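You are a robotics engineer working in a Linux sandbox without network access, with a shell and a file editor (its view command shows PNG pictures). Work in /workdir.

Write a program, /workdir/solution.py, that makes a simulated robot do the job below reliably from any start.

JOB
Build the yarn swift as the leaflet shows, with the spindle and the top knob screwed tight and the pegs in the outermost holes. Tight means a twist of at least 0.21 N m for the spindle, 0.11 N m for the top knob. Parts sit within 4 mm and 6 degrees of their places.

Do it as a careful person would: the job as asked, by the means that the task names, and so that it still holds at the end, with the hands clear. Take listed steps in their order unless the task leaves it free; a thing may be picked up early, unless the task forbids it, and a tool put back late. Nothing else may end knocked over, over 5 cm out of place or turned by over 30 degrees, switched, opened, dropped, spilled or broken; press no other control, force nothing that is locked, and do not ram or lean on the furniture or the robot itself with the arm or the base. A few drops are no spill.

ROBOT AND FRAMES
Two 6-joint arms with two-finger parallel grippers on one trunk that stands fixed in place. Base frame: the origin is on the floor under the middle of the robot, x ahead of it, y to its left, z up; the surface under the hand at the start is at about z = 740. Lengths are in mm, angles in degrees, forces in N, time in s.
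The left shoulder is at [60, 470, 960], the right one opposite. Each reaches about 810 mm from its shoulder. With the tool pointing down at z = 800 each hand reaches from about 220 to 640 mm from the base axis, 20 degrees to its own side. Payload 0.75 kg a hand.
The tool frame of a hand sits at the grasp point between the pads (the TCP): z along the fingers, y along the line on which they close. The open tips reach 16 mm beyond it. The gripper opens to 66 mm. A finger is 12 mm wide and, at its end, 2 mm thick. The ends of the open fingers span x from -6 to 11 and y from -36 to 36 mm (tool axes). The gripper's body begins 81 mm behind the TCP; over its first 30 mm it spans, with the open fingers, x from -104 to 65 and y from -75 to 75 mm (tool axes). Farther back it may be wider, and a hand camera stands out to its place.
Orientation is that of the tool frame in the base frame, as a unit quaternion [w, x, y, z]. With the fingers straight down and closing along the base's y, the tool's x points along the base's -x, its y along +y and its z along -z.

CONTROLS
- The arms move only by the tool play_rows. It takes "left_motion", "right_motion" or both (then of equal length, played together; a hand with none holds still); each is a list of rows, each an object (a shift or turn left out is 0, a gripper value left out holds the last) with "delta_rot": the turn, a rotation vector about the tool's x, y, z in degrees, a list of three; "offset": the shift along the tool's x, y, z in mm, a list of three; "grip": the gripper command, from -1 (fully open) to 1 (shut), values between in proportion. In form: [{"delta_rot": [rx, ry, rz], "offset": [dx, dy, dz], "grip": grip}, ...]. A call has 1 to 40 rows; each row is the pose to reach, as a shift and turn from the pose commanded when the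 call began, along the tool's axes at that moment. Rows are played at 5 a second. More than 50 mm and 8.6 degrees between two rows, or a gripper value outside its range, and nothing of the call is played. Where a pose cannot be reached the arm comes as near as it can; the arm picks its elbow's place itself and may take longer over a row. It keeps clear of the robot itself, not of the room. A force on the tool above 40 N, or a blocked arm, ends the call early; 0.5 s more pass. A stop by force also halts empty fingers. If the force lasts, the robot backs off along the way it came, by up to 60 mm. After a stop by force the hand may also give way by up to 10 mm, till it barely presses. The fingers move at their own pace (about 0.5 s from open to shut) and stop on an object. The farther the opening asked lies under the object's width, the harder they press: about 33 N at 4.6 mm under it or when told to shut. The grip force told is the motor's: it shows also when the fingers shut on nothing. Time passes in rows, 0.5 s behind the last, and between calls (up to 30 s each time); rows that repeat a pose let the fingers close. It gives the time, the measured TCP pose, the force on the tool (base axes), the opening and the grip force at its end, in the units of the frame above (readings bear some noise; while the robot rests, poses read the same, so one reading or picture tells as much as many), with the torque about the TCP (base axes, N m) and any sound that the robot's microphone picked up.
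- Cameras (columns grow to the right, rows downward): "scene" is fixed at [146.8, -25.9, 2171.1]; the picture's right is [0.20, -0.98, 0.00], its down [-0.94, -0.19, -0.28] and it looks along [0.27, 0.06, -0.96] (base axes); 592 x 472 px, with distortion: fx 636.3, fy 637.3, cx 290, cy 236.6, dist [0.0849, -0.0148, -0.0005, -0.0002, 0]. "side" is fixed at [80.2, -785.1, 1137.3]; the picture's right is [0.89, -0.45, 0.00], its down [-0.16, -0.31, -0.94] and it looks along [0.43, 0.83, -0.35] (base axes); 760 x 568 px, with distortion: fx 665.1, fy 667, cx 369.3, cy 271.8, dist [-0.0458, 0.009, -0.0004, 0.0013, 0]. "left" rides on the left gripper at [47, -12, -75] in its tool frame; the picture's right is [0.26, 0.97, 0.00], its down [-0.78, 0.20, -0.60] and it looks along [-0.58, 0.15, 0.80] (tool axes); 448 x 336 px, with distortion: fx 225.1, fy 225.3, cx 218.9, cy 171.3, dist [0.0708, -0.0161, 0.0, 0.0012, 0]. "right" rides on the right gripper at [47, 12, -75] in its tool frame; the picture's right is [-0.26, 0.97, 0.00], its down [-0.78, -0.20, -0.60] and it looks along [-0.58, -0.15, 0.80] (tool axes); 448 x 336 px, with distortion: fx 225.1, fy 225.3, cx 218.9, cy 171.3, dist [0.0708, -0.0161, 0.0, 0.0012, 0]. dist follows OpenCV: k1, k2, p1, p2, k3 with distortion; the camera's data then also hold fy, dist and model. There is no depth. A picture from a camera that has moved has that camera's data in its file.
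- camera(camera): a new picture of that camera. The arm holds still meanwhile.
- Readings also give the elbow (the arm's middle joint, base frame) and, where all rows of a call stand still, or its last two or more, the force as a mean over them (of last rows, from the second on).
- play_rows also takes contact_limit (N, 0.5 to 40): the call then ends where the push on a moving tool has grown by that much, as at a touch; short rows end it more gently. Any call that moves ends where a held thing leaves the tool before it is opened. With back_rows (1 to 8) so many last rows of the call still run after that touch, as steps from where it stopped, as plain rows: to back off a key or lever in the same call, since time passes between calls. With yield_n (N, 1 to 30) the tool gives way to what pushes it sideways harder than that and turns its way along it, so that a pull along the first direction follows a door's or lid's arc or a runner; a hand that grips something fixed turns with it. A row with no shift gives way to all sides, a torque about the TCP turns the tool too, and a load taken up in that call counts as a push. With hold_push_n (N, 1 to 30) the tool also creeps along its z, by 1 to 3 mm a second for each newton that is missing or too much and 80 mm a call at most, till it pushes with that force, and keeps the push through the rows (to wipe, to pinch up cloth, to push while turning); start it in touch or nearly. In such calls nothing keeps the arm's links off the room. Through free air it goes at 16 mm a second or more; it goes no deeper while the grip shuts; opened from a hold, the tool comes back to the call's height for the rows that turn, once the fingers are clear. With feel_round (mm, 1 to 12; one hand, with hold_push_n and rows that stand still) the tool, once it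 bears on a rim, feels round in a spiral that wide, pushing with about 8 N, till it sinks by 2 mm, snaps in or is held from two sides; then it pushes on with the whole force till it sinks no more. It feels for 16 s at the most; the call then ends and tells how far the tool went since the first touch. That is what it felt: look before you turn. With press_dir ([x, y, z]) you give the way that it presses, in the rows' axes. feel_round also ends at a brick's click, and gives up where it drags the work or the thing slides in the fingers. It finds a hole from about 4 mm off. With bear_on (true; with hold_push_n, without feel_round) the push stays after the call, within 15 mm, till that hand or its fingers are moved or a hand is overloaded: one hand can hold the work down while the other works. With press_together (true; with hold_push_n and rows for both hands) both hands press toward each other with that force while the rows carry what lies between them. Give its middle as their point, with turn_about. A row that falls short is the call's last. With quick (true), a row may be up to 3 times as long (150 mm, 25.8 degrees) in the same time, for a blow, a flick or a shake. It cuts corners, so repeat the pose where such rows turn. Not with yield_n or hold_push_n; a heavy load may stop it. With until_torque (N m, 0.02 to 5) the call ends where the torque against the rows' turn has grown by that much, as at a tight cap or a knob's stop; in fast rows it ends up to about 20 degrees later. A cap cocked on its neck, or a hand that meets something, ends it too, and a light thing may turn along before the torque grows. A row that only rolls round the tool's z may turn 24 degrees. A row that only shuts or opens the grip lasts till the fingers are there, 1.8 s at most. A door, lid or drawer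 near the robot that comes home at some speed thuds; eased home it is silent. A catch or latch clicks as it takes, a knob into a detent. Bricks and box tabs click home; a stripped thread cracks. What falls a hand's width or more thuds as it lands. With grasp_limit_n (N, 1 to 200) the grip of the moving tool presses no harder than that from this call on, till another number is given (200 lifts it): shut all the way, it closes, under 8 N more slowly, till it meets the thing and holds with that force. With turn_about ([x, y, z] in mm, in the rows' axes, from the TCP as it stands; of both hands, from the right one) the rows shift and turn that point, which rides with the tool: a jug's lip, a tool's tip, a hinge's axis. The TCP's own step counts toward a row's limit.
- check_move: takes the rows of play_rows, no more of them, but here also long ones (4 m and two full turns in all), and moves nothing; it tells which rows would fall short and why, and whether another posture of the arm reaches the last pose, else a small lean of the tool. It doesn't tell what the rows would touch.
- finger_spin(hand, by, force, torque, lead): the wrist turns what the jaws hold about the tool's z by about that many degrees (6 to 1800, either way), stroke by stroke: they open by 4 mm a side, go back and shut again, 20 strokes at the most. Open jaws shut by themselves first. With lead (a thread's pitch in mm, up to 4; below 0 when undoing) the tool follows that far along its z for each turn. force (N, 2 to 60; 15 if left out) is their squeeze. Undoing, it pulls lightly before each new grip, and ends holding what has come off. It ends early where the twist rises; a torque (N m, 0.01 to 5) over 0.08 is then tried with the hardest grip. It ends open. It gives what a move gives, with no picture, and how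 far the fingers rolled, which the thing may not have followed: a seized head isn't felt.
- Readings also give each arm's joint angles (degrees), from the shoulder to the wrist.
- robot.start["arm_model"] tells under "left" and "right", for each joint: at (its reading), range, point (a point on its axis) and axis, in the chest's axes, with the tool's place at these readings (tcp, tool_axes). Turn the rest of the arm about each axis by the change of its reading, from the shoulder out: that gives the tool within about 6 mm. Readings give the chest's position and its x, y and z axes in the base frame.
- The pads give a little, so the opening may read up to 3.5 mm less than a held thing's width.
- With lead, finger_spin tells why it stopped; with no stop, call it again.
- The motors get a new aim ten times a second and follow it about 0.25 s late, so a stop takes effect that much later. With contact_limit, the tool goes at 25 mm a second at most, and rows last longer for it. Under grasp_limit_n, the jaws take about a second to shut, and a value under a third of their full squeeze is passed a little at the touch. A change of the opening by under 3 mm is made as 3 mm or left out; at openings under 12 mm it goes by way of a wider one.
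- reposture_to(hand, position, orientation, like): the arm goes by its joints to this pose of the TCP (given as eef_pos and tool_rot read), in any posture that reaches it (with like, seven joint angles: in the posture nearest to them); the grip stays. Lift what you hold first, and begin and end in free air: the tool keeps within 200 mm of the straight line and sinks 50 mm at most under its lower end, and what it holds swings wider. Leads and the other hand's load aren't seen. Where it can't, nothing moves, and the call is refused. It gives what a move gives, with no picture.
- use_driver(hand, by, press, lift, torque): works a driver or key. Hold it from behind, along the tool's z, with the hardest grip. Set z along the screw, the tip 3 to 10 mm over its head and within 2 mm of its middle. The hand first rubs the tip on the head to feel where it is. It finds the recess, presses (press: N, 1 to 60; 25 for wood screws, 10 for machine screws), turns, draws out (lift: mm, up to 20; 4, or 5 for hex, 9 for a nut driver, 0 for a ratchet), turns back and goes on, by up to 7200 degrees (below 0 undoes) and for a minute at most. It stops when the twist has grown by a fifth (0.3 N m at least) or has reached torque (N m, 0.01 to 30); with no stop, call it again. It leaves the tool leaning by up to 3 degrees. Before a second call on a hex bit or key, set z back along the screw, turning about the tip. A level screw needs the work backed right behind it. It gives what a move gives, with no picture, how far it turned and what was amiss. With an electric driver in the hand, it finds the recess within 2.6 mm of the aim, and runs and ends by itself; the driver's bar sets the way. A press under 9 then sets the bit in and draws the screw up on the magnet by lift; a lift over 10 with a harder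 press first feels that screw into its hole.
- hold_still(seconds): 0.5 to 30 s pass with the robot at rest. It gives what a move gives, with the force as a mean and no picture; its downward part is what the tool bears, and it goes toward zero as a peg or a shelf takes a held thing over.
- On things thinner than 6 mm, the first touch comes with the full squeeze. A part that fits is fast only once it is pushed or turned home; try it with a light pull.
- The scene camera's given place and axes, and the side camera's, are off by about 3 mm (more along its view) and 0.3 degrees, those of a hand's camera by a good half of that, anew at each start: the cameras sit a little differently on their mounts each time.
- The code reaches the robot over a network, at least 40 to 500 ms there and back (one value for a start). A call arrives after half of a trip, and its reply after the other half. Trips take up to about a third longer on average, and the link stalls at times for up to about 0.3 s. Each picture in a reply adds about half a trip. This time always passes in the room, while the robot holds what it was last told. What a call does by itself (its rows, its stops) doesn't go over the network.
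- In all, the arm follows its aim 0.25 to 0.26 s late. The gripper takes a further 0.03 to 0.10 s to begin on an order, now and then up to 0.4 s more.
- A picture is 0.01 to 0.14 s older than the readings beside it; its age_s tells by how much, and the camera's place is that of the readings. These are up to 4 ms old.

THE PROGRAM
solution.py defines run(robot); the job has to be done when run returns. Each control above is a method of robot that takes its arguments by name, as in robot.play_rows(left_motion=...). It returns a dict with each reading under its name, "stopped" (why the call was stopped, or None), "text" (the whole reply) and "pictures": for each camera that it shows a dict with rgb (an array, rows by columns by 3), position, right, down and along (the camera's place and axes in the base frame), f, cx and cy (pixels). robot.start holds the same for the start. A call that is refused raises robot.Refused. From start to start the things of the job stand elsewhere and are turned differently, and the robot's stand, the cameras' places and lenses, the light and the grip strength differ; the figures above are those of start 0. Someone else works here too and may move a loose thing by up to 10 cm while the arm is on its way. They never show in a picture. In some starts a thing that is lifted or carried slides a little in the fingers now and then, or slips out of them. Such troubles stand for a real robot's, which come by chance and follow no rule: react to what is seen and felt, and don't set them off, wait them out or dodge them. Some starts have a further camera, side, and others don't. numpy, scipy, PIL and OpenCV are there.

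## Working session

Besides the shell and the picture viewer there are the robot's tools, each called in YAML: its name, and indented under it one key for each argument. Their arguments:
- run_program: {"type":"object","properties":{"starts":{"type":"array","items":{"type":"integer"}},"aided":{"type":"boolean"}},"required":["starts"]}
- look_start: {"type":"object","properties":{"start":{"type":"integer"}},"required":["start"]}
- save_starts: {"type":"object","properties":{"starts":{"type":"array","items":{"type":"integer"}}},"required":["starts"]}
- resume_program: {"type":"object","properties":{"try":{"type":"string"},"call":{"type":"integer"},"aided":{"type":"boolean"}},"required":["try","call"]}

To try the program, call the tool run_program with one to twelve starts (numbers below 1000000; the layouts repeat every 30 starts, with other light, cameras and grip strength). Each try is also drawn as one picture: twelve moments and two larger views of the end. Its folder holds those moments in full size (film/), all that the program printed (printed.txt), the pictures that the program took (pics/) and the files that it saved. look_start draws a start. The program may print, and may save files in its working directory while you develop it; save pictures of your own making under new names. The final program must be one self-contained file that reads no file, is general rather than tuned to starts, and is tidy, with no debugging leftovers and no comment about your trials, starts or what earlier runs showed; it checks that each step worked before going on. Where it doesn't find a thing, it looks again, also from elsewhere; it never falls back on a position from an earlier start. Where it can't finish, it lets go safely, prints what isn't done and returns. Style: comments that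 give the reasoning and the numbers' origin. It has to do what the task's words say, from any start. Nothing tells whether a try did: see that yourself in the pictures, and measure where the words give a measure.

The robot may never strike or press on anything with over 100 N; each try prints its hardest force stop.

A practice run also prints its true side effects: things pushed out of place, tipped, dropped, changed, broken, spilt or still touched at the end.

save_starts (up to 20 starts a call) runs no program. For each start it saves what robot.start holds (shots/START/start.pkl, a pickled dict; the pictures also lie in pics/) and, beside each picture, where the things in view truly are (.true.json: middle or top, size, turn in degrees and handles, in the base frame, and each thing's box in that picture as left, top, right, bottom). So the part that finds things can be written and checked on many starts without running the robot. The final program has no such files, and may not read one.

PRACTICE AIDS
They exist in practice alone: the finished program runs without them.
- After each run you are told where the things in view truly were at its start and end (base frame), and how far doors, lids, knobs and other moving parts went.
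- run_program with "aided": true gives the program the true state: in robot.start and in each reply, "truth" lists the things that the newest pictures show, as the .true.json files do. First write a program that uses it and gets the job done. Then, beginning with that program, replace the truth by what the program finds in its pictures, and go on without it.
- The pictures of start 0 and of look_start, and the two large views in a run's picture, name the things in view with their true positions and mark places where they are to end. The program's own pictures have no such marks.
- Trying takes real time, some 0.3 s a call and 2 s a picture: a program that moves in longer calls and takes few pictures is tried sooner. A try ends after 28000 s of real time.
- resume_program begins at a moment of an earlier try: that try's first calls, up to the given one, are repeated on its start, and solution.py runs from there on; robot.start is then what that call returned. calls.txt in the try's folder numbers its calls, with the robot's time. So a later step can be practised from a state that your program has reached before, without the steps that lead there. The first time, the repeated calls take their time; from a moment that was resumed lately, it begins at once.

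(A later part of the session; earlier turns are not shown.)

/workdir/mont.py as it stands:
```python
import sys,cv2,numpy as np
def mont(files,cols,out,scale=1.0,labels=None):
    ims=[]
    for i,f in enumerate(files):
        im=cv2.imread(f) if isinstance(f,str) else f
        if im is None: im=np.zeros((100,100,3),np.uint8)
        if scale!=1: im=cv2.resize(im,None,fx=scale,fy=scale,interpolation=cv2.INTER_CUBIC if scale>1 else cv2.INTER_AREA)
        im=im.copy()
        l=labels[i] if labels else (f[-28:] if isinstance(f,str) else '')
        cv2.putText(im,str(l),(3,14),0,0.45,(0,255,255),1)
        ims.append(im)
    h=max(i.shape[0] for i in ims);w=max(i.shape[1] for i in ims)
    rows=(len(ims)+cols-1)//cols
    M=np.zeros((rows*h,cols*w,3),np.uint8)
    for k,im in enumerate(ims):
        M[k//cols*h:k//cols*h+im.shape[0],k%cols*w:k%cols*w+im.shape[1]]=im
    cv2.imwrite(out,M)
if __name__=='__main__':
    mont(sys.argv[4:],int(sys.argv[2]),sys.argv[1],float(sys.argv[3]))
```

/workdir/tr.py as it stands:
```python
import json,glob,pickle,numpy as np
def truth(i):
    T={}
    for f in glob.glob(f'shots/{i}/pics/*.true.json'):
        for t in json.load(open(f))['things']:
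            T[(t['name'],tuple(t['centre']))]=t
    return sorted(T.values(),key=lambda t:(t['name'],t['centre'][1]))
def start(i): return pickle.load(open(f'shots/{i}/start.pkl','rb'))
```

```bash
cd /workdir; python3 - <<'E'
from tr import *
for i in range(30):
    s=start(i)
    p=s['pictures']
    print(i,s['left_eef_pos'],s['right_eef_pos'],s['chest position'],p['scene']['position'],p['scene']['f'],p['scene']['rgb'].shape[:2],p['left']['f'],p['left']['rgb'].shape[:2],s['arm_model']['left']['point'][1])
E
```

```text
0 [331.2, 123.5, 1017.9] [267.9, -108.7, 1071.1] [0.1, -0.1, 959.9] [ 146.8  -25.9 2171.1] 636.3 (472, 592) 225.1 (336, 448) [60.0, 470.0, 0.0]
1 [261.6, 125.1, 1073.8] [370.8, -190.9, 1008.6] [-0.0, -0.1, 960.0] [ 228.5  197.5 1876. ] 423.1 (472, 592) 225.1 (336, 448) [60.0, 470.0, 0.0]
2 [350.9, 31.2, 951.8] [406.6, -338.7, 1026.1] [0.0, -0.0, 960.0] [  41.     2.8 1824. ] 482.4 (472, 592) 225.1 (336, 448) [60.0, 470.0, 0.0]
3 [332.0, 255.5, 1084.0] [350.6, -17.6, 952.2] [0.3, 0.1, 960.1] [ 208.7   -3.2 1847.5] 600.1 (472, 592) 225.1 (336, 448) [60.0, 470.0, 0.0]
4 [335.6, 109.7, 1015.7] [326.9, -134.4, 1052.6] [0.3, 0.1, 960.1] [ 717.7  -87.  1811.8] 589.8 (472, 592) 225.1 (336, 448) [60.0, 470.0, 0.0]
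5 [334.2, 251.8, 1040.8] [373.6, -648.5, 943.0] [-0.1, -0.1, 959.9] [ 142.6 -131.2 2001.9] 416.2 (472, 592) 225.1 (336, 448) [60.0, 470.0, 0.0]
6 [376.4, 180.7, 1000.3] [276.7, -81.5, 1080.7] [-0.0, 0.0, 960.1] [ 501.   103.6 1849.1] 559.8 (472, 592) 225.1 (336, 448) [60.0, 470.0, 0.0]
7 [363.5, 258.2, 1063.0] [282.2, -61.4, 1065.7] [-0.0, -0.0, 959.9] [ 132.2 -114.8 1794.6] 546.3 (472, 592) 225.1 (336, 448) [60.0, 470.0, 0.0]
8 [314.9, 162.1, 1038.7] [346.3, -64.0, 1023.3] [-0.0, -0.2, 959.9] [ 158.7  -43.4 1875.2] 431.0 (472, 592) 225.1 (336, 448) [60.0, 470.0, 0.0]
9 [368.0, 196.6, 1026.9] [319.9, -149.1, 1040.1] [-0.3, 0.0, 959.9] [ 479.7 -282.7 1822.9] 484.6 (472, 592) 225.1 (336, 448) [60.0, 470.0, 0.0]
10 [391.8, 142.2, 954.1] [265.6, -115.4, 1062.6] [-0.1, -0.2, 960.1] [ 443.2 -125.7 1837.2] 476.4 (472, 592) 225.1 (336, 448) [60.0, 470.0, 0.0]
11 [347.4, 61.2, 1015.1] [451.0, -346.1, 984.5] [-0.0, 0.1, 960.0] [ 166.2   87.5 1883.8] 527.5 (472, 592) 225.1 (336, 448) [60.0, 470.0, 0.0]
12 [335.8, 111.3, 1036.2] [314.8, -161.5, 1050.2] [-0.2, -0.1, 960.0] [ 714.6   70.8 1794.2] 575.9 (472, 592) 225.1 (336, 448) [60.0, 470.0, 0.0]
13 [339.2, 98.6, 991.9] [374.4, -183.9, 988.0] [0.2, 0.0, 960.2] [ 133.7  131.  1796.8] 492.5 (472, 592) 225.1 (336, 448) [60.0, 470.0, 0.0]
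14 [282.1, 66.0, 1047.3] [318.3, -154.4, 1064.6] [0.0, -0.1, 959.9] [ 230.1 -175.1 1826.2] 419.5 (472, 592) 225.1 (336, 448) [60.0, 470.0, 0.0]
15 [286.2, 42.9, 1066.4] [345.3, -235.1, 977.9] [-0.0, 0.1, 960.1] [-1.9000e+00  3.6680e+02  2.1074e+03] 597.1 (472, 592) 225.1 (336, 448) [60.0, 470.0, 0.0]
16 [330.0, 126.3, 987.6] [356.6, -216.9, 1055.2] [0.1, 0.0, 960.0] [ 572.7   97.7 1842. ] 466.5 (472, 592) 225.1 (336, 448) [60.0, 470.0, 0.0]
17 [346.5, 302.8, 1066.5] [350.9, -14.5, 991.9] [0.1, -0.1, 959.9] [-203.1  105.7 2166. ] 636.3 (472, 592) 225.1 (336, 448) [60.0, 470.0, 0.0]
18 [327.4, 132.8, 993.7] [317.0, -156.0, 1068.0] [0.0, 0.1, 960.2] [ 543.8  137.7 1870.9] 541.8 (472, 592) 225.1 (336, 448) [60.0, 470.0, 0.0]
19 [339.8, 97.1, 1008.4] [419.2, -245.2, 978.6] [0.0, 0.0, 960.2] [ 114.8   72.6 1829.8] 448.8 (472, 592) 225.1 (336, 448) [60.0, 470.0, 0.0]
20 [371.9, 189.2, 1004.6] [331.7, -120.8, 1027.2] [0.0, 0.1, 960.1] [ 733.7  287.2 1849.4] 445.7 (472, 592) 225.1 (336, 448) [60.0, 470.0, 0.0]
21 [324.2, 140.6, 1045.5] [326.9, -133.7, 1004.3] [0.1, 0.1, 960.0] [ 471.1  108.  1854.9] 438.4 (472, 592) 225.1 (336, 448) [60.0, 470.0, 0.0]
22 [331.5, 122.6, 1054.0] [319.0, -722.6, 994.8] [0.0, -0.0, 959.9] [ 197.   -95.  1985.6] 620.6 (472, 592) 225.1 (336, 448) [60.0, 470.0, 0.0]
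23 [305.0, 181.0, 1080.5] [262.3, -122.2, 1074.2] [-0.1, -0.1, 960.1] [ 111.4  324.5 1838. ] 434.3 (472, 592) 225.1 (336, 448) [60.0, 470.0, 0.0]
24 [302.6, 183.5, 1074.5] [284.7, -40.8, 1055.2] [0.0, 0.1, 960.0] [ 597.   107.7 1847.6] 607.2 (472, 592) 225.1 (336, 448) [60.0, 470.0, 0.0]
25 [428.2, 320.6, 1030.5] [340.1, -90.8, 1002.5] [-0.1, -0.0, 960.0] [  79.7  143.1 1807.6] 465.7 (472, 592) 225.1 (336, 448) [60.0, 470.0, 0.0]
26 [334.5, 112.3, 974.5] [303.9, -180.1, 1075.4] [-0.1, -0.1, 960.1] [ 335.6  -54.5 1865.2] 548.2 (472, 592) 225.1 (336, 448) [60.0, 470.0, 0.0]
27 [328.9, 129.0, 998.4] [264.1, -118.7, 1078.4] [0.0, 0.0, 959.9] [ 610.8  249.3 1831.3] 527.2 (472, 592) 225.1 (336, 448) [60.0, 470.0, 0.0]
28 [338.4, 101.0, 1027.7] [364.6, -203.0, 1012.2] [-0.0, -0.0, 960.0] [ 278.5 -352.7 1749.3] 490.8 (472, 592) 225.1 (336, 448) [60.0, 470.0, 0.0]
29 [318.0, 155.3, 1015.6] [260.5, -126.0, 1073.2] [0.2, 0.1, 960.2] [ -48.3  -30.7 2168.1] 636.3 (472, 592) 225.1 (336, 448) [60.0, 470.0, 0.0]
```

```bash
cd /workdir; python3 mont.py v/a.png 3 1 $(for i in 9 10 11 12 13 14 15 16 17; do echo shots/$i/pics/000_scene.png; done); python3 mont.py v/b.png 3 1 $(for i in 18 19 20 21 22 23 24 25 26 27 28 29; do echo shots/$i/pics/000_scene.png; done)
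```

```text
(no output)
```

View /workdir/v/a.png

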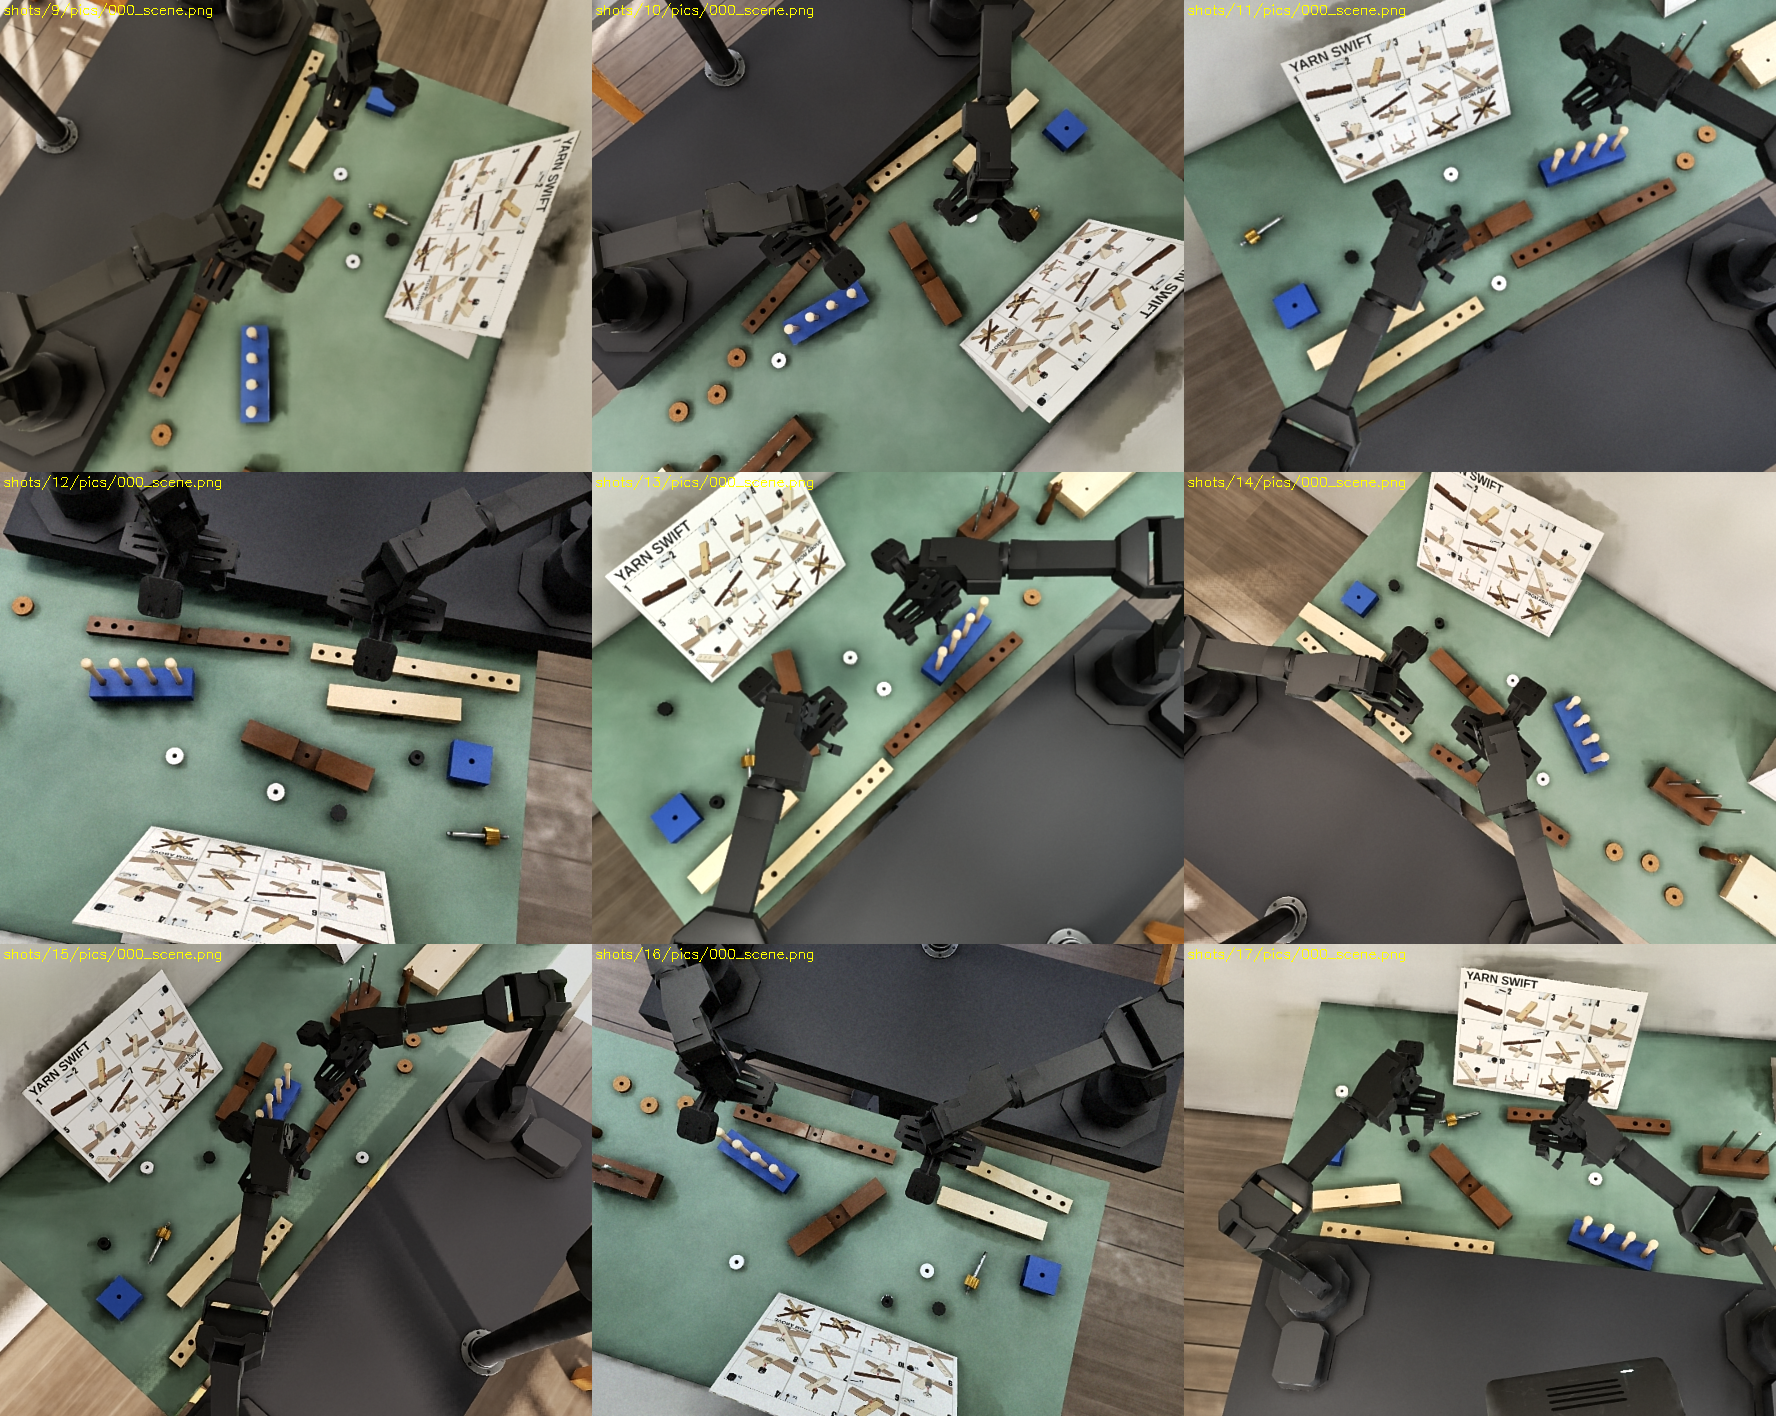

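View /workdir/v/b.png

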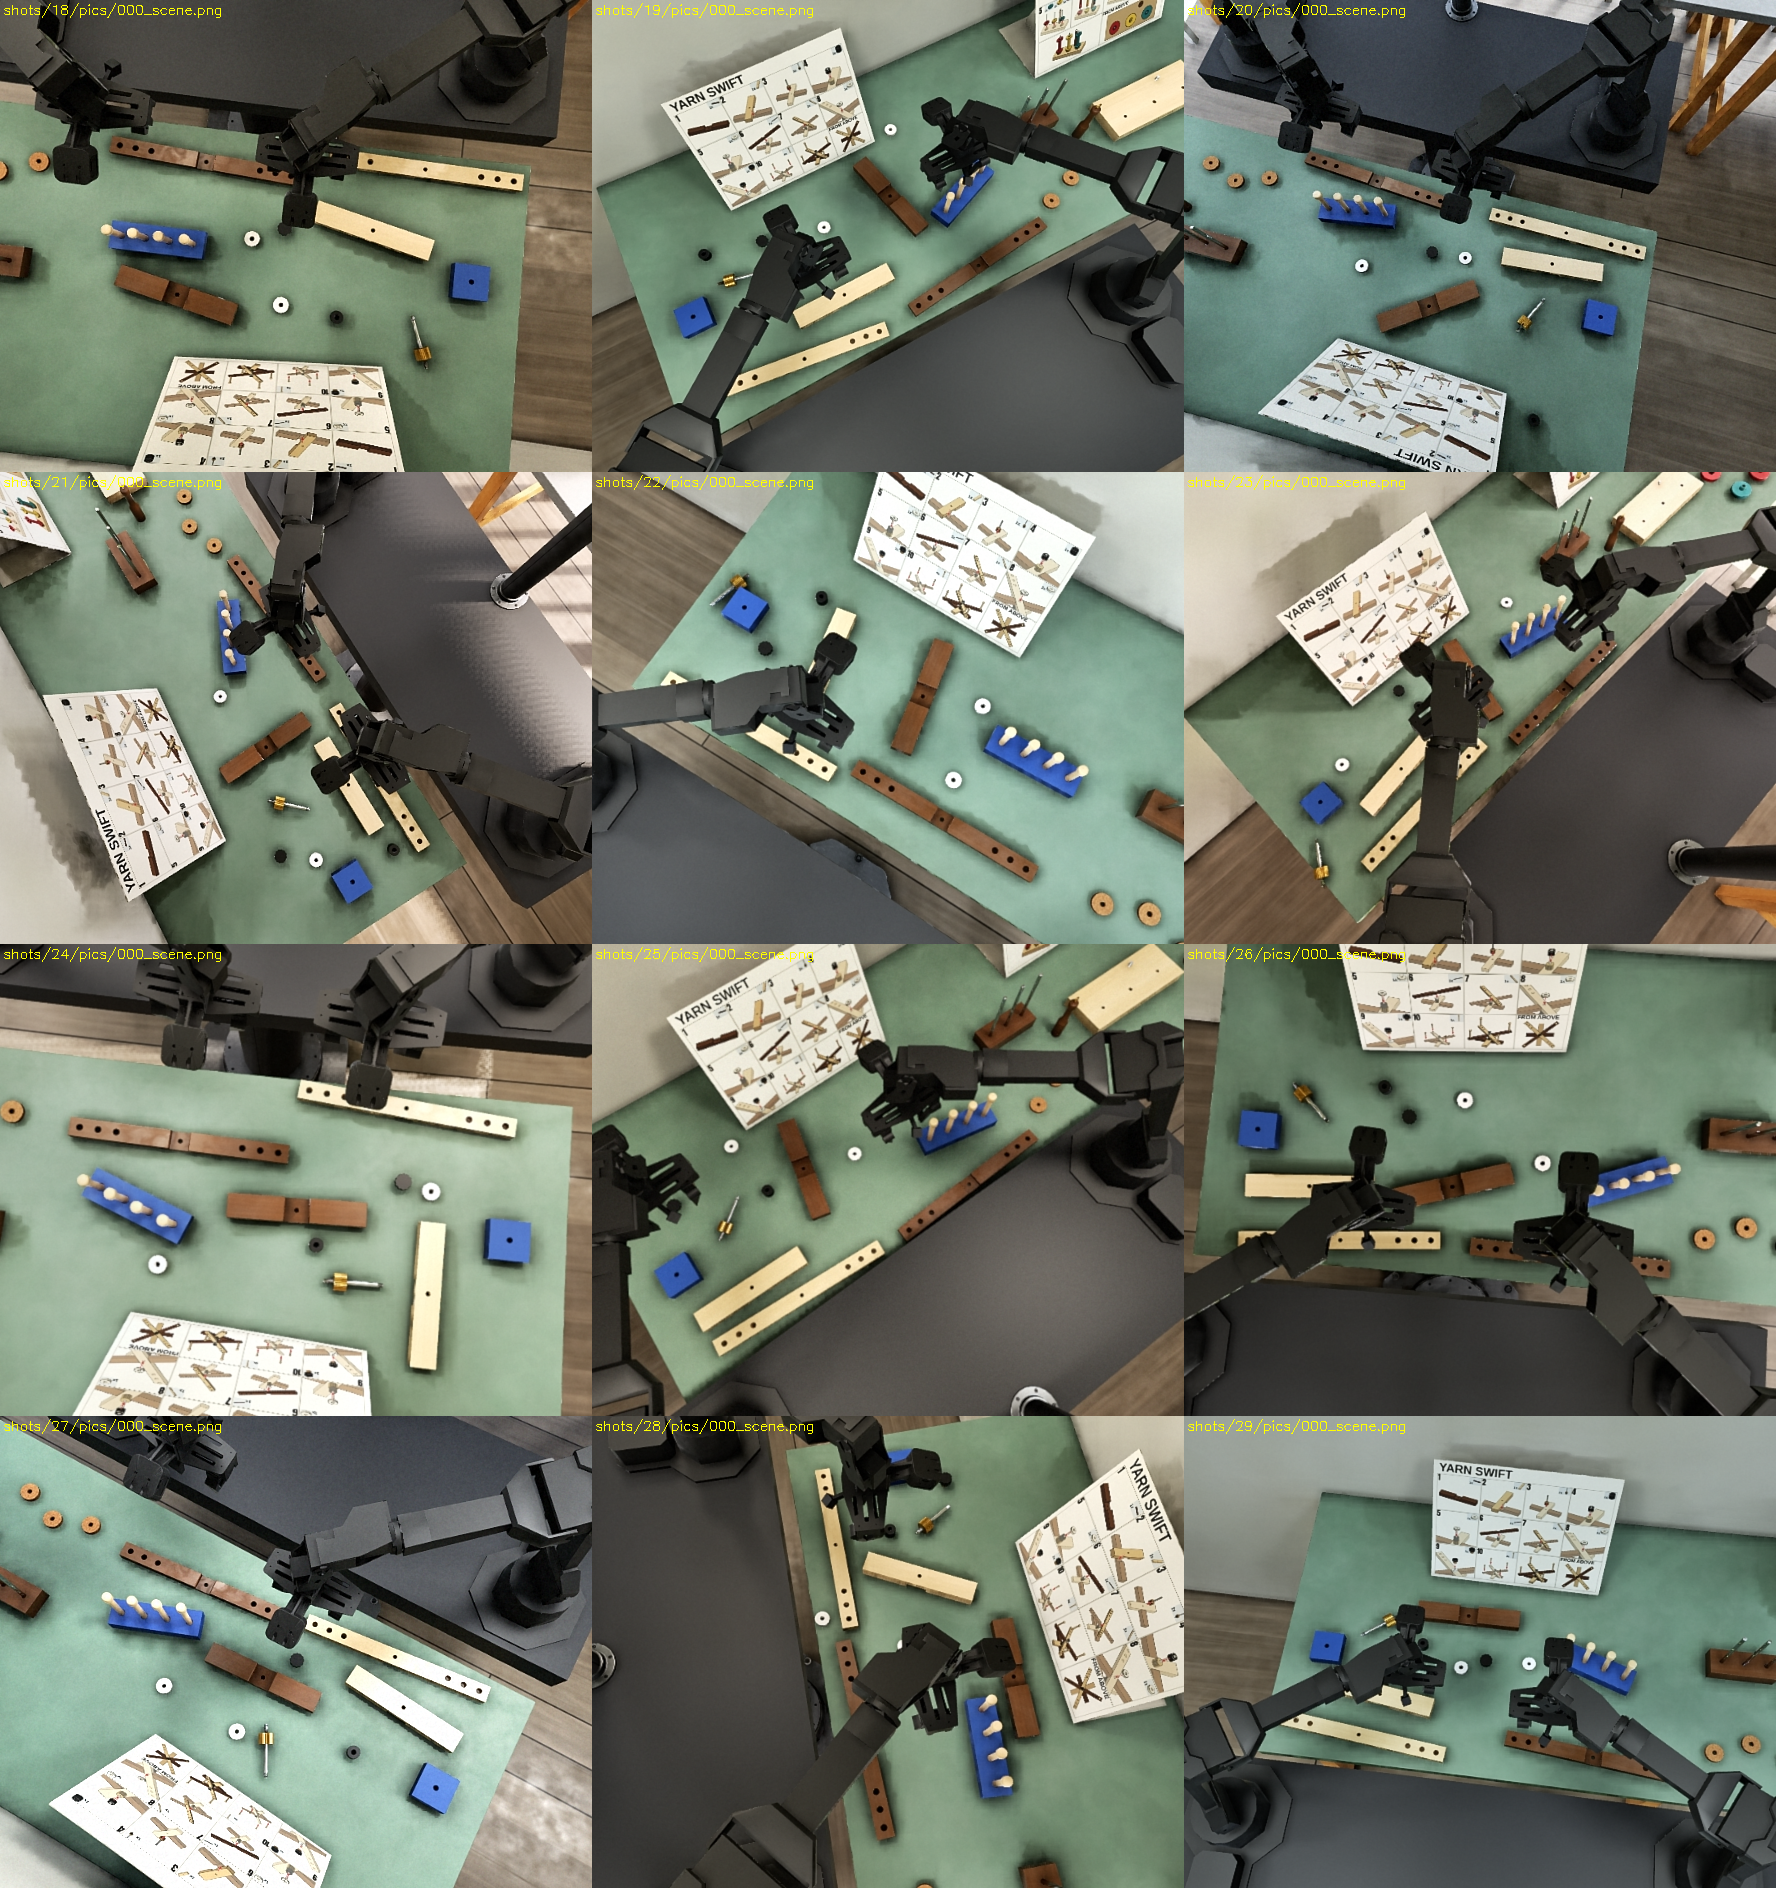

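```bash
cd /workdir; cat > solution.py <<'E'
import numpy as np, time, os, pickle
from scipy.spatial.transform import Rotation as Rot
def Q(q): return Rot.from_quat([q[1],q[2],q[3],q[0]]).as_matrix()
def rv(v): return Rot.from_rotvec(np.radians(v)).as_matrix()
DOWN=np.diag([-1.,1,-1])
def run(robot):
    s=robot.start
    print(os.getcwd(), os.listdir('.'))
    cmd={h:(np.array(s[h+'_eef_pos']),Q(s[h+'_tool_rot'])) for h in('left','right')}
    def go(h,p,R,grip=None,hold=2,show=False):
        p0,R0=cmd[h]; p=np.array(p,float)
        d=R0.T@(p-p0); w=np.degrees(Rot.from_matrix(R0.T@R).as_rotvec())
        n=int(max(np.linalg.norm(d)/40,np.linalg.norm(w)/8))+1
        rows=[dict(offset=list(d*min(k,n)/n),delta_rot=list(w*min(k,n)/n)) for k in range(1,n+1+hold)]
        if grip is not None:
            for r in rows: r['grip']=grip
        t=time.time()
        r=robot.play_rows(**{h+'_motion':rows})
        cmd[h]=(p,R)
        e=np.degrees(Rot.from_matrix(Q(r[h+'_tool_rot'])@R.T).as_rotvec())
        print('go',p,'err',np.round(np.array(r[h+'_eef_pos'])-p,1),np.round(e,1),r[h+'_contact_force'],r['stopped'],r['clock'],round(time.time()-t,2),list(r['pictures']))
        if show: print(r['text']); print(r.keys())
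        return r
    def cam(c):
        t=time.time(); r=robot.camera(camera=c); print('cam',c,round(time.time()-t,2),r['clock']); return r
    print(robot.check_move(left_motion=[dict(offset=[-600,0,0])])['text'])
    go('right',[250,-350,1050],DOWN,show=True)
    r=go('left',[600,100,980],DOWN@rv([0,-20,0]))
    print(cam('left')['text'])
    go('left',[660,100,980],DOWN@rv([0,-20,0])); cam('left')
    go('left',[660,-40,980],DOWN@rv([0,-20,0])); cam('left')
    go('left',[620,-40,900],DOWN@rv([0,-20,0])); cam('left')
    go('left',[620,100,900],DOWN@rv([0,-20,0])); cam('left')
    go('left',[650,126,810],DOWN); cam('left')
    go('left',[580,277,810],DOWN); cam('left')
    go('left',[490,465,820],DOWN); cam('left')
    go('left',[490,390,820],DOWN); cam('left')
    go('left',[380,321,820],DOWN); cam('left')
    go('left',[290,267,820],DOWN); cam('left')
    go('left',[450,124,800],DOWN); cam('left')
    go('left',[510,-28,820],DOWN); cam('left')
    go('left',[300,300,1000],DOWN); cam('scene')
    go('right',[440,-274,920],DOWN); cam('right')
    go('right',[290,-199,820],DOWN); cam('right')
    go('right',[290,-340,820],DOWN); cam('right')
    go('right',[290,-340,920],DOWN,grip=1); cam('right')
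E
```

```text
(no output)
```

run_program:
  starts: [0]
  aided: true

```text
start 0: the program crashed; ended at 5 s after 4 calls; force stops 0; side effects: none; picture: runs/003_start0/film.png
truly, at the start (base frame, mm): swift base bar middle [537.0, -28.0, 752.0], turned -5.0 degrees; swift foot bar middle [411.0, 321.0, 752.0], turned -95.0 degrees; spacer middle [605.0, 277.0, 750.0], turned -145.0 degrees; thick washer middle [575.0, -128.0, 744.0], turned -133.0 degrees; swift arm middle [320.0, -199.0, 749.0], turned -97.0 degrees; swift arm middle [315.0, 267.0, 749.0], turned -92.0 degrees; thick washer middle [477.0, 124.0, 744.0], turned 101.0 degrees; yarn peg middle [486.0, -227.0, 807.0], turned -100.0 degrees; yarn peg middle [478.0, -274.0, 807.0], turned -100.0 degrees; yarn peg middle [470.0, -321.0, 807.0], turned -100.0 degrees; yarn peg middle [462.0, -369.0, 807.0], turned -100.0 degrees; spindle middle [685.0, 126.0, 755.0], turned -85.0 degrees; top knob middle [514.0, 465.0, 752.0], turned -21.0 degrees; spindle block middle [518.0, 390.0, 754.0], turned -90.0 degrees; peg block middle [474.0, -298.0, 755.0], turned -100.0 degrees
truly, at the end (base frame, mm): swift base bar middle [537.0, -28.0, 752.0], turned -5.0 degrees; swift foot bar middle [411.0, 321.0, 752.0], turned -95.0 degrees; spacer middle [605.0, 277.0, 750.0], turned -145.0 degrees; thick washer middle [575.0, -128.0, 744.0], turned -133.0 degrees; swift arm middle [320.0, -199.0, 749.0], turned -97.0 degrees; swift arm middle [315.0, 267.0, 749.0], turned -92.0 degrees; thick washer middle [477.0, 124.0, 744.0], turned 101.0 degrees; yarn peg middle [486.0, -227.0, 807.0], turned -100.0 degrees; yarn peg middle [478.0, -274.0, 807.0], turned -100.0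 degrees; yarn peg middle [470.0, -321.0, 807.0], turned -100.0 degrees; yarn peg middle [462.0, -369.0, 807.0], turned -100.0 degrees; spindle middle [685.0, 126.0, 755.0], turned -85.0 degrees; top knob middle [514.0, 465.0, 752.0], turned -21.0 degrees; leaflet middle [835.0, 10.0, 873.0], turned -91.0 degrees; spindle block middle [518.0, 390.0, 754.0], turned -90.0 degrees; cork brake ring middle [378.0, -520.0, 744.0], turned -90.0 degrees
/workdir/runs/003_start0 ['.link', 'solution.py', 'printed.txt', 'pics']
left hand would fall short: row 1 (row 1: the arm is stretched; short by 455.0 mm and 0.0 degrees; no clear posture reaches the last pose from here)
go [ 250. -350. 1050.] err [0.  2.4 0.7] [ 0.5  0.2 -0.2] [3.9, 3.3, 2.7] None 2.6 1.55 []
clock: 2.6
left_eef_pos: [330.9, 123.9, 1018.0]
left_tool_rot: [-0.008, 0.002, 1.0, 0.01]
left_contact_force: [-0.3, 2.3, -2.2]
left_mean force: [-1.03, 1.76, -0.87]
left_torque: [-0.08, -0.05, 0.01]
left_grip_width: 66.0
left_gripper_force: 0.1
left_joint angles: [51.9, 17.1, 0.0, 75.2, 0.0, 89.2, 51.7]
left_elbow: [149.1, 356.0, 1229.1]
right_eef_pos: [250.0, -347.6, 1050.7]
right_tool_rot: [-0.002, 0.002, 1.0, 0.004]
right_contact_force: [3.9, 3.3, 2.7]
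right_mean force: [3.43, 3.16, 2.71]
right_torque: [-0.08, -0.01, -0.09]
right_grip_width: 66.0
right_gripper_force: 0.1
right_joint angles: [32.3, -25.3, 0.0, 116.5, 0.6, 88.7, 32.4]
right_elbow: [-2.9, -510.0, 1257.0]
right joints allow a turn about the tool's z of: [140.0, -200.0]
chest position: [0.1, -0.1, 959.9]
chest axes: [[1.0, 0.0, 0.0], [0.0, 1.0, 0.0], [0.0, 0.0, 1.0]]
dict_keys(['stopped', 'text', 'clock', 'left_eef_pos', 'left_tool_rot', 'left_contact_force', 'left_mean force', 'left_torque', 'left_grip_width', 'left_gripper_force', 'left_joint angles', 'left_elbow', 'right_eef_pos', 'right_tool_rot', 'right_contact_force', 'right_mean force', 'right_torque', 'right_grip_width', 'right_gripper_force', 'right_joint angles', 'right_elbow', "right joints allow a turn about the tool's z of", 'chest position', 'chest axes', 'truth', 'pictures'])
go [600. 100. 980.] err [-60.3   4.    8. ] [-0.2  4.9 -0.2] [-9.4, 6.6, -1.3] None 4.7 1.28 []
Traceback (most recent call last):
  File "solution.py", line 29, in run
    print(cam('left')['text'])
          ~~~^^^^^^^^
  File "solution.py", line 25, in cam
    t=time.time(); r=robot.camera(camera=c); print('cam',c,round(time.time()-t,2),r['clock']); return r
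                                                                                  ~^^^^^^^^^
KeyError: 'clock'
```

```bash
cd /workdir; ls -R runs/003_start0 | head -30; cat runs/003_start0/calls.txt; cat > kin.py <<'E'
import numpy as np
from scipy.spatial.transform import Rotation as Rot
def Q(q): return Rot.from_quat([q[1],q[2],q[3],q[0]]).as_matrix()
def rv(v): return Rot.from_rotvec(np.radians(v)).as_matrix()
def lg(R): return np.degrees(Rot.from_matrix(R).as_rotvec())
DOWN=np.diag([-1.,1,-1])
class Chain:
    def __init__(s,start,h):
        m=start['arm_model'][h]; keep=[0,1,3,4,5,6]
        C=np.array(start['chest position'])
        s.at=np.array(m['at'])[keep]; s.rng=np.array(m['range'])[keep]
        s.pt=np.array(m['point'])[keep]+C; s.ax=np.array(m['axis'])[keep]; s.ax/=np.linalg.norm(s.ax,axis=1)[:,None]
        s.tcp=np.array(m['tcp'])+C; u,_,v=np.linalg.svd(np.array(m['tool_axes']).T); s.R=u@v
    def fk(s,q,full=False):
        R=np.eye(3); t=np.zeros(3); P=[];A=[]
        for i in range(6):
            P.append(R@s.pt[i]+t); A.append(R@s.ax[i])
            Ri=rv(s.ax[i]*(q[i]-s.at[i])); t=t+R@(s.pt[i]-Ri@s.pt[i]); R=R@Ri
        if full: return R@s.tcp+t,R@s.R,np.array(P),np.array(A)
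        return R@s.tcp+t,R@s.R
E
python3 - <<'E'
from kin import *
from tr import *
np.set_printoptions(precision=3,suppress=True)
s=start(0)
for h in('left','right'):
    c=Chain(s,h)
    p,R,P,A=c.fk(np.zeros(6),True); print(p,R,P,A,sep='\n')
print(Chain(s,'right').fk([32.3,-25.3,116.5,.6,88.7,32.4]))
E
```

```text
runs/003_start0:
calls.txt
film
film.png
pics
printed.txt
solution.py

runs/003_start0/film:
00_0s.png
01_0s.png
02_0s.png
03_0s.png
04_0s.png
05_0s.png
06_5s.png
07_5s.png
08_5s.png
09_5s.png
10_5s.png
11_5s.png

runs/003_start0/pics:
000_left.json
000_left.png
000_right.json
000_right.png
000_scene.json
000_scene.png
000_side.json
1 0.1 s check_move
2 2.6 s play_rows
3 4.7 s play_rows
4 4.9 s camera
[ 119.617  469.92  1759.602]
[[ 1.     0.001 -0.001]
 [-0.001  1.    -0.   ]
 [ 0.001  0.     1.   ]]
[[  60.1    469.9    911.9  ]
 [  60.1    469.9    959.9  ]
 [ 119.669  469.906 1259.875]
 [ 119.653  469.882 1459.831]
 [ 119.644  469.839 1559.849]
 [ 119.634  469.91  1664.577]]
[[ 0.  0. -1.]
 [ 0.  1.  0.]
 [ 0.  1.  0.]
 [ 0.  0. -1.]
 [ 0.  1.  0.]
 [ 0. -0. -1.]]
[ 119.455 -470.122 1759.632]
[[ 1.    -0.001 -0.001]
 [ 0.001  1.     0.   ]
 [ 0.001 -0.     1.   ]]
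[[  60.1   -470.1    911.8  ]
 [  60.1   -470.1    959.9  ]
 [ 119.654 -470.132 1259.915]
 [ 119.598 -470.073 1459.823]
 [ 119.632 -470.038 1559.882]
 [ 119.588 -470.061 1664.608]]
[[ 0.  0.  1.]
 [-0.  1.  0.]
 [-0.  1. -0.]
 [-0.  0.  1.]
 [-0.  1. -0.]
 [-0.  0.  1.]]
(array([ 250.056, -347.643, 1050.59 ]), array([[-1.   ,  0.003, -0.003],
       [ 0.003,  1.   ,  0.01 ],
       [ 0.003,  0.01 , -1.   ]]))
```

```bash
cd /workdir; cat > lib0.py <<'E'
import numpy as np, time, os, pickle, math
from scipy.spatial.transform import Rotation as Rot
np.set_printoptions(precision=1,suppress=True,linewidth=200)
def Q(q): return Rot.from_quat([q[1],q[2],q[3],q[0]]).as_matrix()
def rv(v): return Rot.from_rotvec(np.radians(v)).as_matrix()
def lg(R): return np.degrees(Rot.from_matrix(R).as_rotvec())
DOWN=np.diag([-1.,1,-1])
SH={'left':np.array([60,470,960.]),'right':np.array([60,-470,960.])}
def ori(h,p,yaw=0,lean=0):
    d=np.array(p[:2])-SH[h][:2]; d=d/np.linalg.norm(d)
    return rv(np.array([d[1],-d[0],0])*lean)@rv([0,0,yaw])@DOWN
def reach(h,p,R): return np.linalg.norm(np.array(p)-200*R[:,2]-SH[h])
def auto(h,p,yaw=0,lim=590):
    for lean in range(0,80,2):
        R=ori(h,p,yaw,lean)
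        if reach(h,p,R)<lim: return R
class B:
    def __init__(s,robot):
        s.r=robot; st=robot.start; s.last=st; s.log=[]
        s.cmd={h:(np.array(st[h+'_eef_pos']),Q(st[h+'_tool_rot'])) for h in SH}
    def go(s,h,p,R=None,grip=None,hold=2,show=False,step=40,**kw):
        p0,R0=s.cmd[h]; p=np.array(p,float)
        if R is None: R=auto(h,p)
        d=R0.T@(p-p0); w=lg(R0.T@R)
        n=int(max(np.linalg.norm(d)/step,np.linalg.norm(w)/8))+1
        rows=[dict(offset=list(d*min(k,n)/n),delta_rot=list(w*min(k,n)/n)) for k in range(1,n+1+hold)]
        if grip is not None:
            for r in rows: r['grip']=grip
        t=time.time()
        r=s.r.play_rows(**{h+'_motion':rows},**kw); s.last=r
        s.cmd[h]=(p,R)
        e=lg(Q(r[h+'_tool_rot'])@R.T)
        print('go',h[0],p,'err',np.array(r[h+'_eef_pos'])-p,e,'F',r[h+'_contact_force'],'w',r[h+'_grip_width'],r['stopped'],r['clock'],round(time.time()-t,2))
        if show: print(r['text'])
        return r
    def cam(s,c):
        t=time.time(); r=s.r.camera(camera=c)
        s.log.append((c,{k:v for k,v in s.last.items() if k!='pictures'},r,dict(s.cmd)))
        pickle.dump(s.log,open('log.pkl','wb'))
        return r
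E
cat lib0.py > solution.py; cat >> solution.py <<'E'
def run(robot):
    b=B(robot); go=b.go; cam=b.cam
    go('right',[250,-350,1050],DOWN)
    L='left'
    go(L,[620,100,950]); r=cam(L); print(r['text'],r.keys())
    p=[680,130,930]; go(L,p,ori(L,p,-30,42)); cam(L)
    p=[660,30,930]; go(L,p,ori(L,p,-20,50)); cam(L)
    p=[660,140,800]; go(L,p); cam(L)
    go(L,[580,277,810]); cam(L)
    go(L,[490,465,820],DOWN); cam(L)
    go(L,[490,390,820],DOWN); cam(L)
    go(L,[380,321,820],DOWN); cam(L)
    go(L,[290,267,820],DOWN); cam(L)
    go(L,[450,124,800]); cam(L)
    go(L,[510,-28,820]); cam(L)
    go(L,[300,300,1000],DOWN); cam('scene')
    L='right'
    p=[620,-150,1000]; go(L,p); cam(L)
    p=[680,-110,930]; go(L,p,ori(L,p,30,45)); cam(L)
    go(L,[440,-274,1000],DOWN); cam(L)
    go(L,[440,-274,920],DOWN); cam(L)
    go(L,[290,-199,920],DOWN)
    go(L,[290,-199,820],DOWN); cam(L)
    go(L,[290,-340,820],DOWN); cam(L)
    go(L,[290,-340,920],DOWN,grip=1); cam(L)
E
```

```text
(no output)
```

run_program:
  starts: [0]
  aided: true

```text
start 0: the program ran to its end; ended at 52 s after 40 calls; force stops 0; side effects: none; picture: runs/004_start0/film.png
truly, at the start (base frame, mm): swift base bar middle [537.0, -28.0, 752.0], turned -5.0 degrees; swift foot bar middle [411.0, 321.0, 752.0], turned -95.0 degrees; spacer middle [605.0, 277.0, 750.0], turned -145.0 degrees; thick washer middle [575.0, -128.0, 744.0], turned -133.0 degrees; swift arm middle [320.0, -199.0, 749.0], turned -97.0 degrees; swift arm middle [315.0, 267.0, 749.0], turned -92.0 degrees; thick washer middle [477.0, 124.0, 744.0], turned 101.0 degrees; yarn peg middle [486.0, -227.0, 807.0], turned -100.0 degrees; yarn peg middle [478.0, -274.0, 807.0], turned -100.0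 degrees; yarn peg middle [470.0, -321.0, 807.0], turned -100.0 degrees; yarn peg middle [462.0, -369.0, 807.0], turned -100.0 degrees; spindle middle [685.0, 126.0, 755.0], turned -85.0 degrees; top knob middle [514.0, 465.0, 752.0], turned -21.0 degrees; spindle block middle [518.0, 390.0, 754.0], turned -90.0 degrees; peg block middle [474.0, -298.0, 755.0], turned -100.0 degrees
truly, at the end (base frame, mm): swift base bar middle [537.0, -28.0, 752.0], turned -5.0 degrees; swift foot bar middle [411.0, 321.0, 752.0], turned -95.0 degrees; spacer middle [605.0, 277.0, 750.0], turned -145.0 degrees; thick washer middle [575.0, -128.0, 744.0], turned -133.0 degrees; swift arm middle [320.0, -199.0, 749.0], turned -97.0 degrees; swift arm middle [315.0, 267.0, 749.0], turned -92.0 degrees; thick washer middle [477.0, 124.0, 744.0], turned 101.0 degrees; yarn peg middle [486.0, -227.0, 807.0], turned -100.0 degrees; yarn peg middle [478.0, -274.0, 807.0], turned -100.0 degrees; yarn peg middle [470.0, -321.0, 807.0], turned -100.0 degrees; yarn peg middle [462.0, -369.0, 807.0], turned -100.0 degrees; spindle middle [685.0, 126.0, 755.0], turned -85.0 degrees; top knob middle [514.0, 465.0, 752.0], turned -21.0 degrees; peg block middle [474.0, -298.0, 755.0], turned -100.0 degrees; cork brake ring middle [378.0, -520.0, 744.0], turned -90.0 degrees; cork brake ring middle [408.0, -600.0, 744.0], turned -90.0 degrees
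go r [ 250. -350. 1050.] err [-0.3  2.4  0.1] [ 0.7  0.2 -0.2] F [3.7, 3.1, 2.9] w 66.0 None 2.5 1.61
go l [620. 100. 950.] err [-1.8 -0.9 -3.4] [0.1 0.9 0.2] F [-15.3, 8.9, -1.6] w 66.0 None 5.2 1.72
taken dict_keys(['stopped', 'text', 'taken', 'truth', 'pictures'])
go l [680. 130. 930.] err [-1.4 -3.3 -1. ] [-0.1  0.8  0.3] F [-11.9, 6.0, 0.5] w 66.0 None 7.7 1.39
go l [660.  30. 930.] err [ 0.1 -1.1 -3.9] [ 0.2  0.8 -0.5] F [-14.0, 10.7, 0.1] w 66.0 None 9.7 1.16
go l [660. 140. 800.] err [-0.1 -2.4 -0.9] [-0.   0.5 -0.4] F [-12.7, 6.8, 1.8] w 66.0 None 12.2 1.46
go l [580. 277. 810.] err [ -3.2  -2.1 -11.6] [-0.5  1.4  0.3] F [9.5, -3.7, -3.0] w 66.0 None 14.5 1.34
go l [490. 465. 820.] err [-2.9 -4.5 -8.4] [-1.   1.1  0.2] F [8.9, -0.6, -2.9] w 66.0 None 17.1 1.56
go l [490. 390. 820.] err [-5.9 -2.5 -3.6] [-0.8  1.  -0.2] F [-5.7, 2.4, -1.2] w 66.0 None 19.0 1.27
go l [380. 321. 820.] err [ 0.7 -0.3 -1.8] [-0.6  0.7  0. ] F [7.2, -3.0, -3.0] w 66.0 None 21.3 1.27
go l [290. 267. 820.] err [ 2.2 -0.2 -0.9] [-0.3  0.3  0. ] F [5.4, -4.8, -2.9] w 66.0 None 23.3 1.3
go l [450. 124. 800.] err [0.8 3.4 1.3] [-0.2  0.5  0. ] F [-7.5, 7.3, 1.3] w 66.0 None 26.0 1.67
go l [510. -28. 820.] err [-2.8  2.   0.1] [ 0.4  0.5 -0.2] F [-10.6, 12.0, 1.3] w 66.0 None 28.5 1.49
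go l [ 300.  300. 1000.] err [ 1.2 -2.3 -0.3] [-0.5 -0.1 -0.1] F [4.3, -4.6, 1.2] w 66.0 None 32.2 2.36
go r [ 620. -150. 1000.] err [-3.4  3.1 -5.8] [0.1 1.  0.2] F [-13.0, -7.5, -3.3] w 66.0 None 35.9 2.22
go r [ 680. -110.  930.] err [-1.5 -1.4 -4.9] [ 0.2  1.4 -0.5] F [-13.2, -5.8, -0.6] w 66.0 None 38.3 1.41
go r [ 440. -274. 1000.] err [ 0.5  1.8 -5.1] [0.3 0.9 0.5] F [7.9, 4.5, 0.0] w 66.0 None 41.4 1.9
go r [ 440. -274.  920.] err [-0.4  1.4  3.7] [ 0.8 -0.1  0.2] F [1.6, 0.2, 2.4] w 66.0 None 43.4 1.15
go r [ 290. -199.  920.] err [ 2.6  1.3 -2.8] [0.1 0.5 0.1] F [4.9, 4.7, 0.1] w 66.0 None 45.9 1.35
go r [ 290. -199.  820.] err [3.9 2.3 5. ] [ 0.8 -0.3  0. ] F [0.9, 0.2, 2.8] w 66.0 None 47.6 1.1
go r [ 290. -340.  820.] err [-1.1  4.8 -1.6] [0.5 0.5 0. ] F [4.6, 3.4, -3.7] w 66.0 None 49.9 1.19
go r [ 290. -340.  920.] err [-3.7  0.8 -6.3] [0.3 1.3 0.3] F [-0.5, 0.1, -4.6] w 0.0 None 52.0 1.19
```

```bash
cd /workdir; ls runs/004_start0/pics | tr '\n' ' '; python3 mont.py v/a.png 2 2 $(ls runs/004_start0/pics/*left.png | sed -n 2,4p) $(ls runs/004_start0/pics/*right.png | sed -n 3p);  python3 mont.py v/b.png 4 1.1 $(ls runs/004_start0/pics/*left.png | sed -n 5,20p) $(ls runs/004_start0/pics/*right.png | sed -n '5,20p')
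```

```text
000_left.json 000_left.png 000_right.json 000_right.png 000_scene.json 000_scene.png 000_side.json 000_side.png 004_left.json 004_left.png 006_left.json 006_left.png 008_left.json 008_left.png 011_left.json 011_left.png 013_left.json 013_left.png 015_left.json 015_left.png 018_left.json 018_left.png 020_left.json 020_left.png 023_left.json 023_left.png 025_left.json 025_left.png 028_left.json 028_left.png 030_scene.json 030_scene.png 032_right.json 032_right.png 035_right.json 035_right.png 037_right.json 037_right.png 040_right.json 040_right.png 043_right.json 043_right.png 046_right.json 046_right.png 048_right.json 048_right.png 
```

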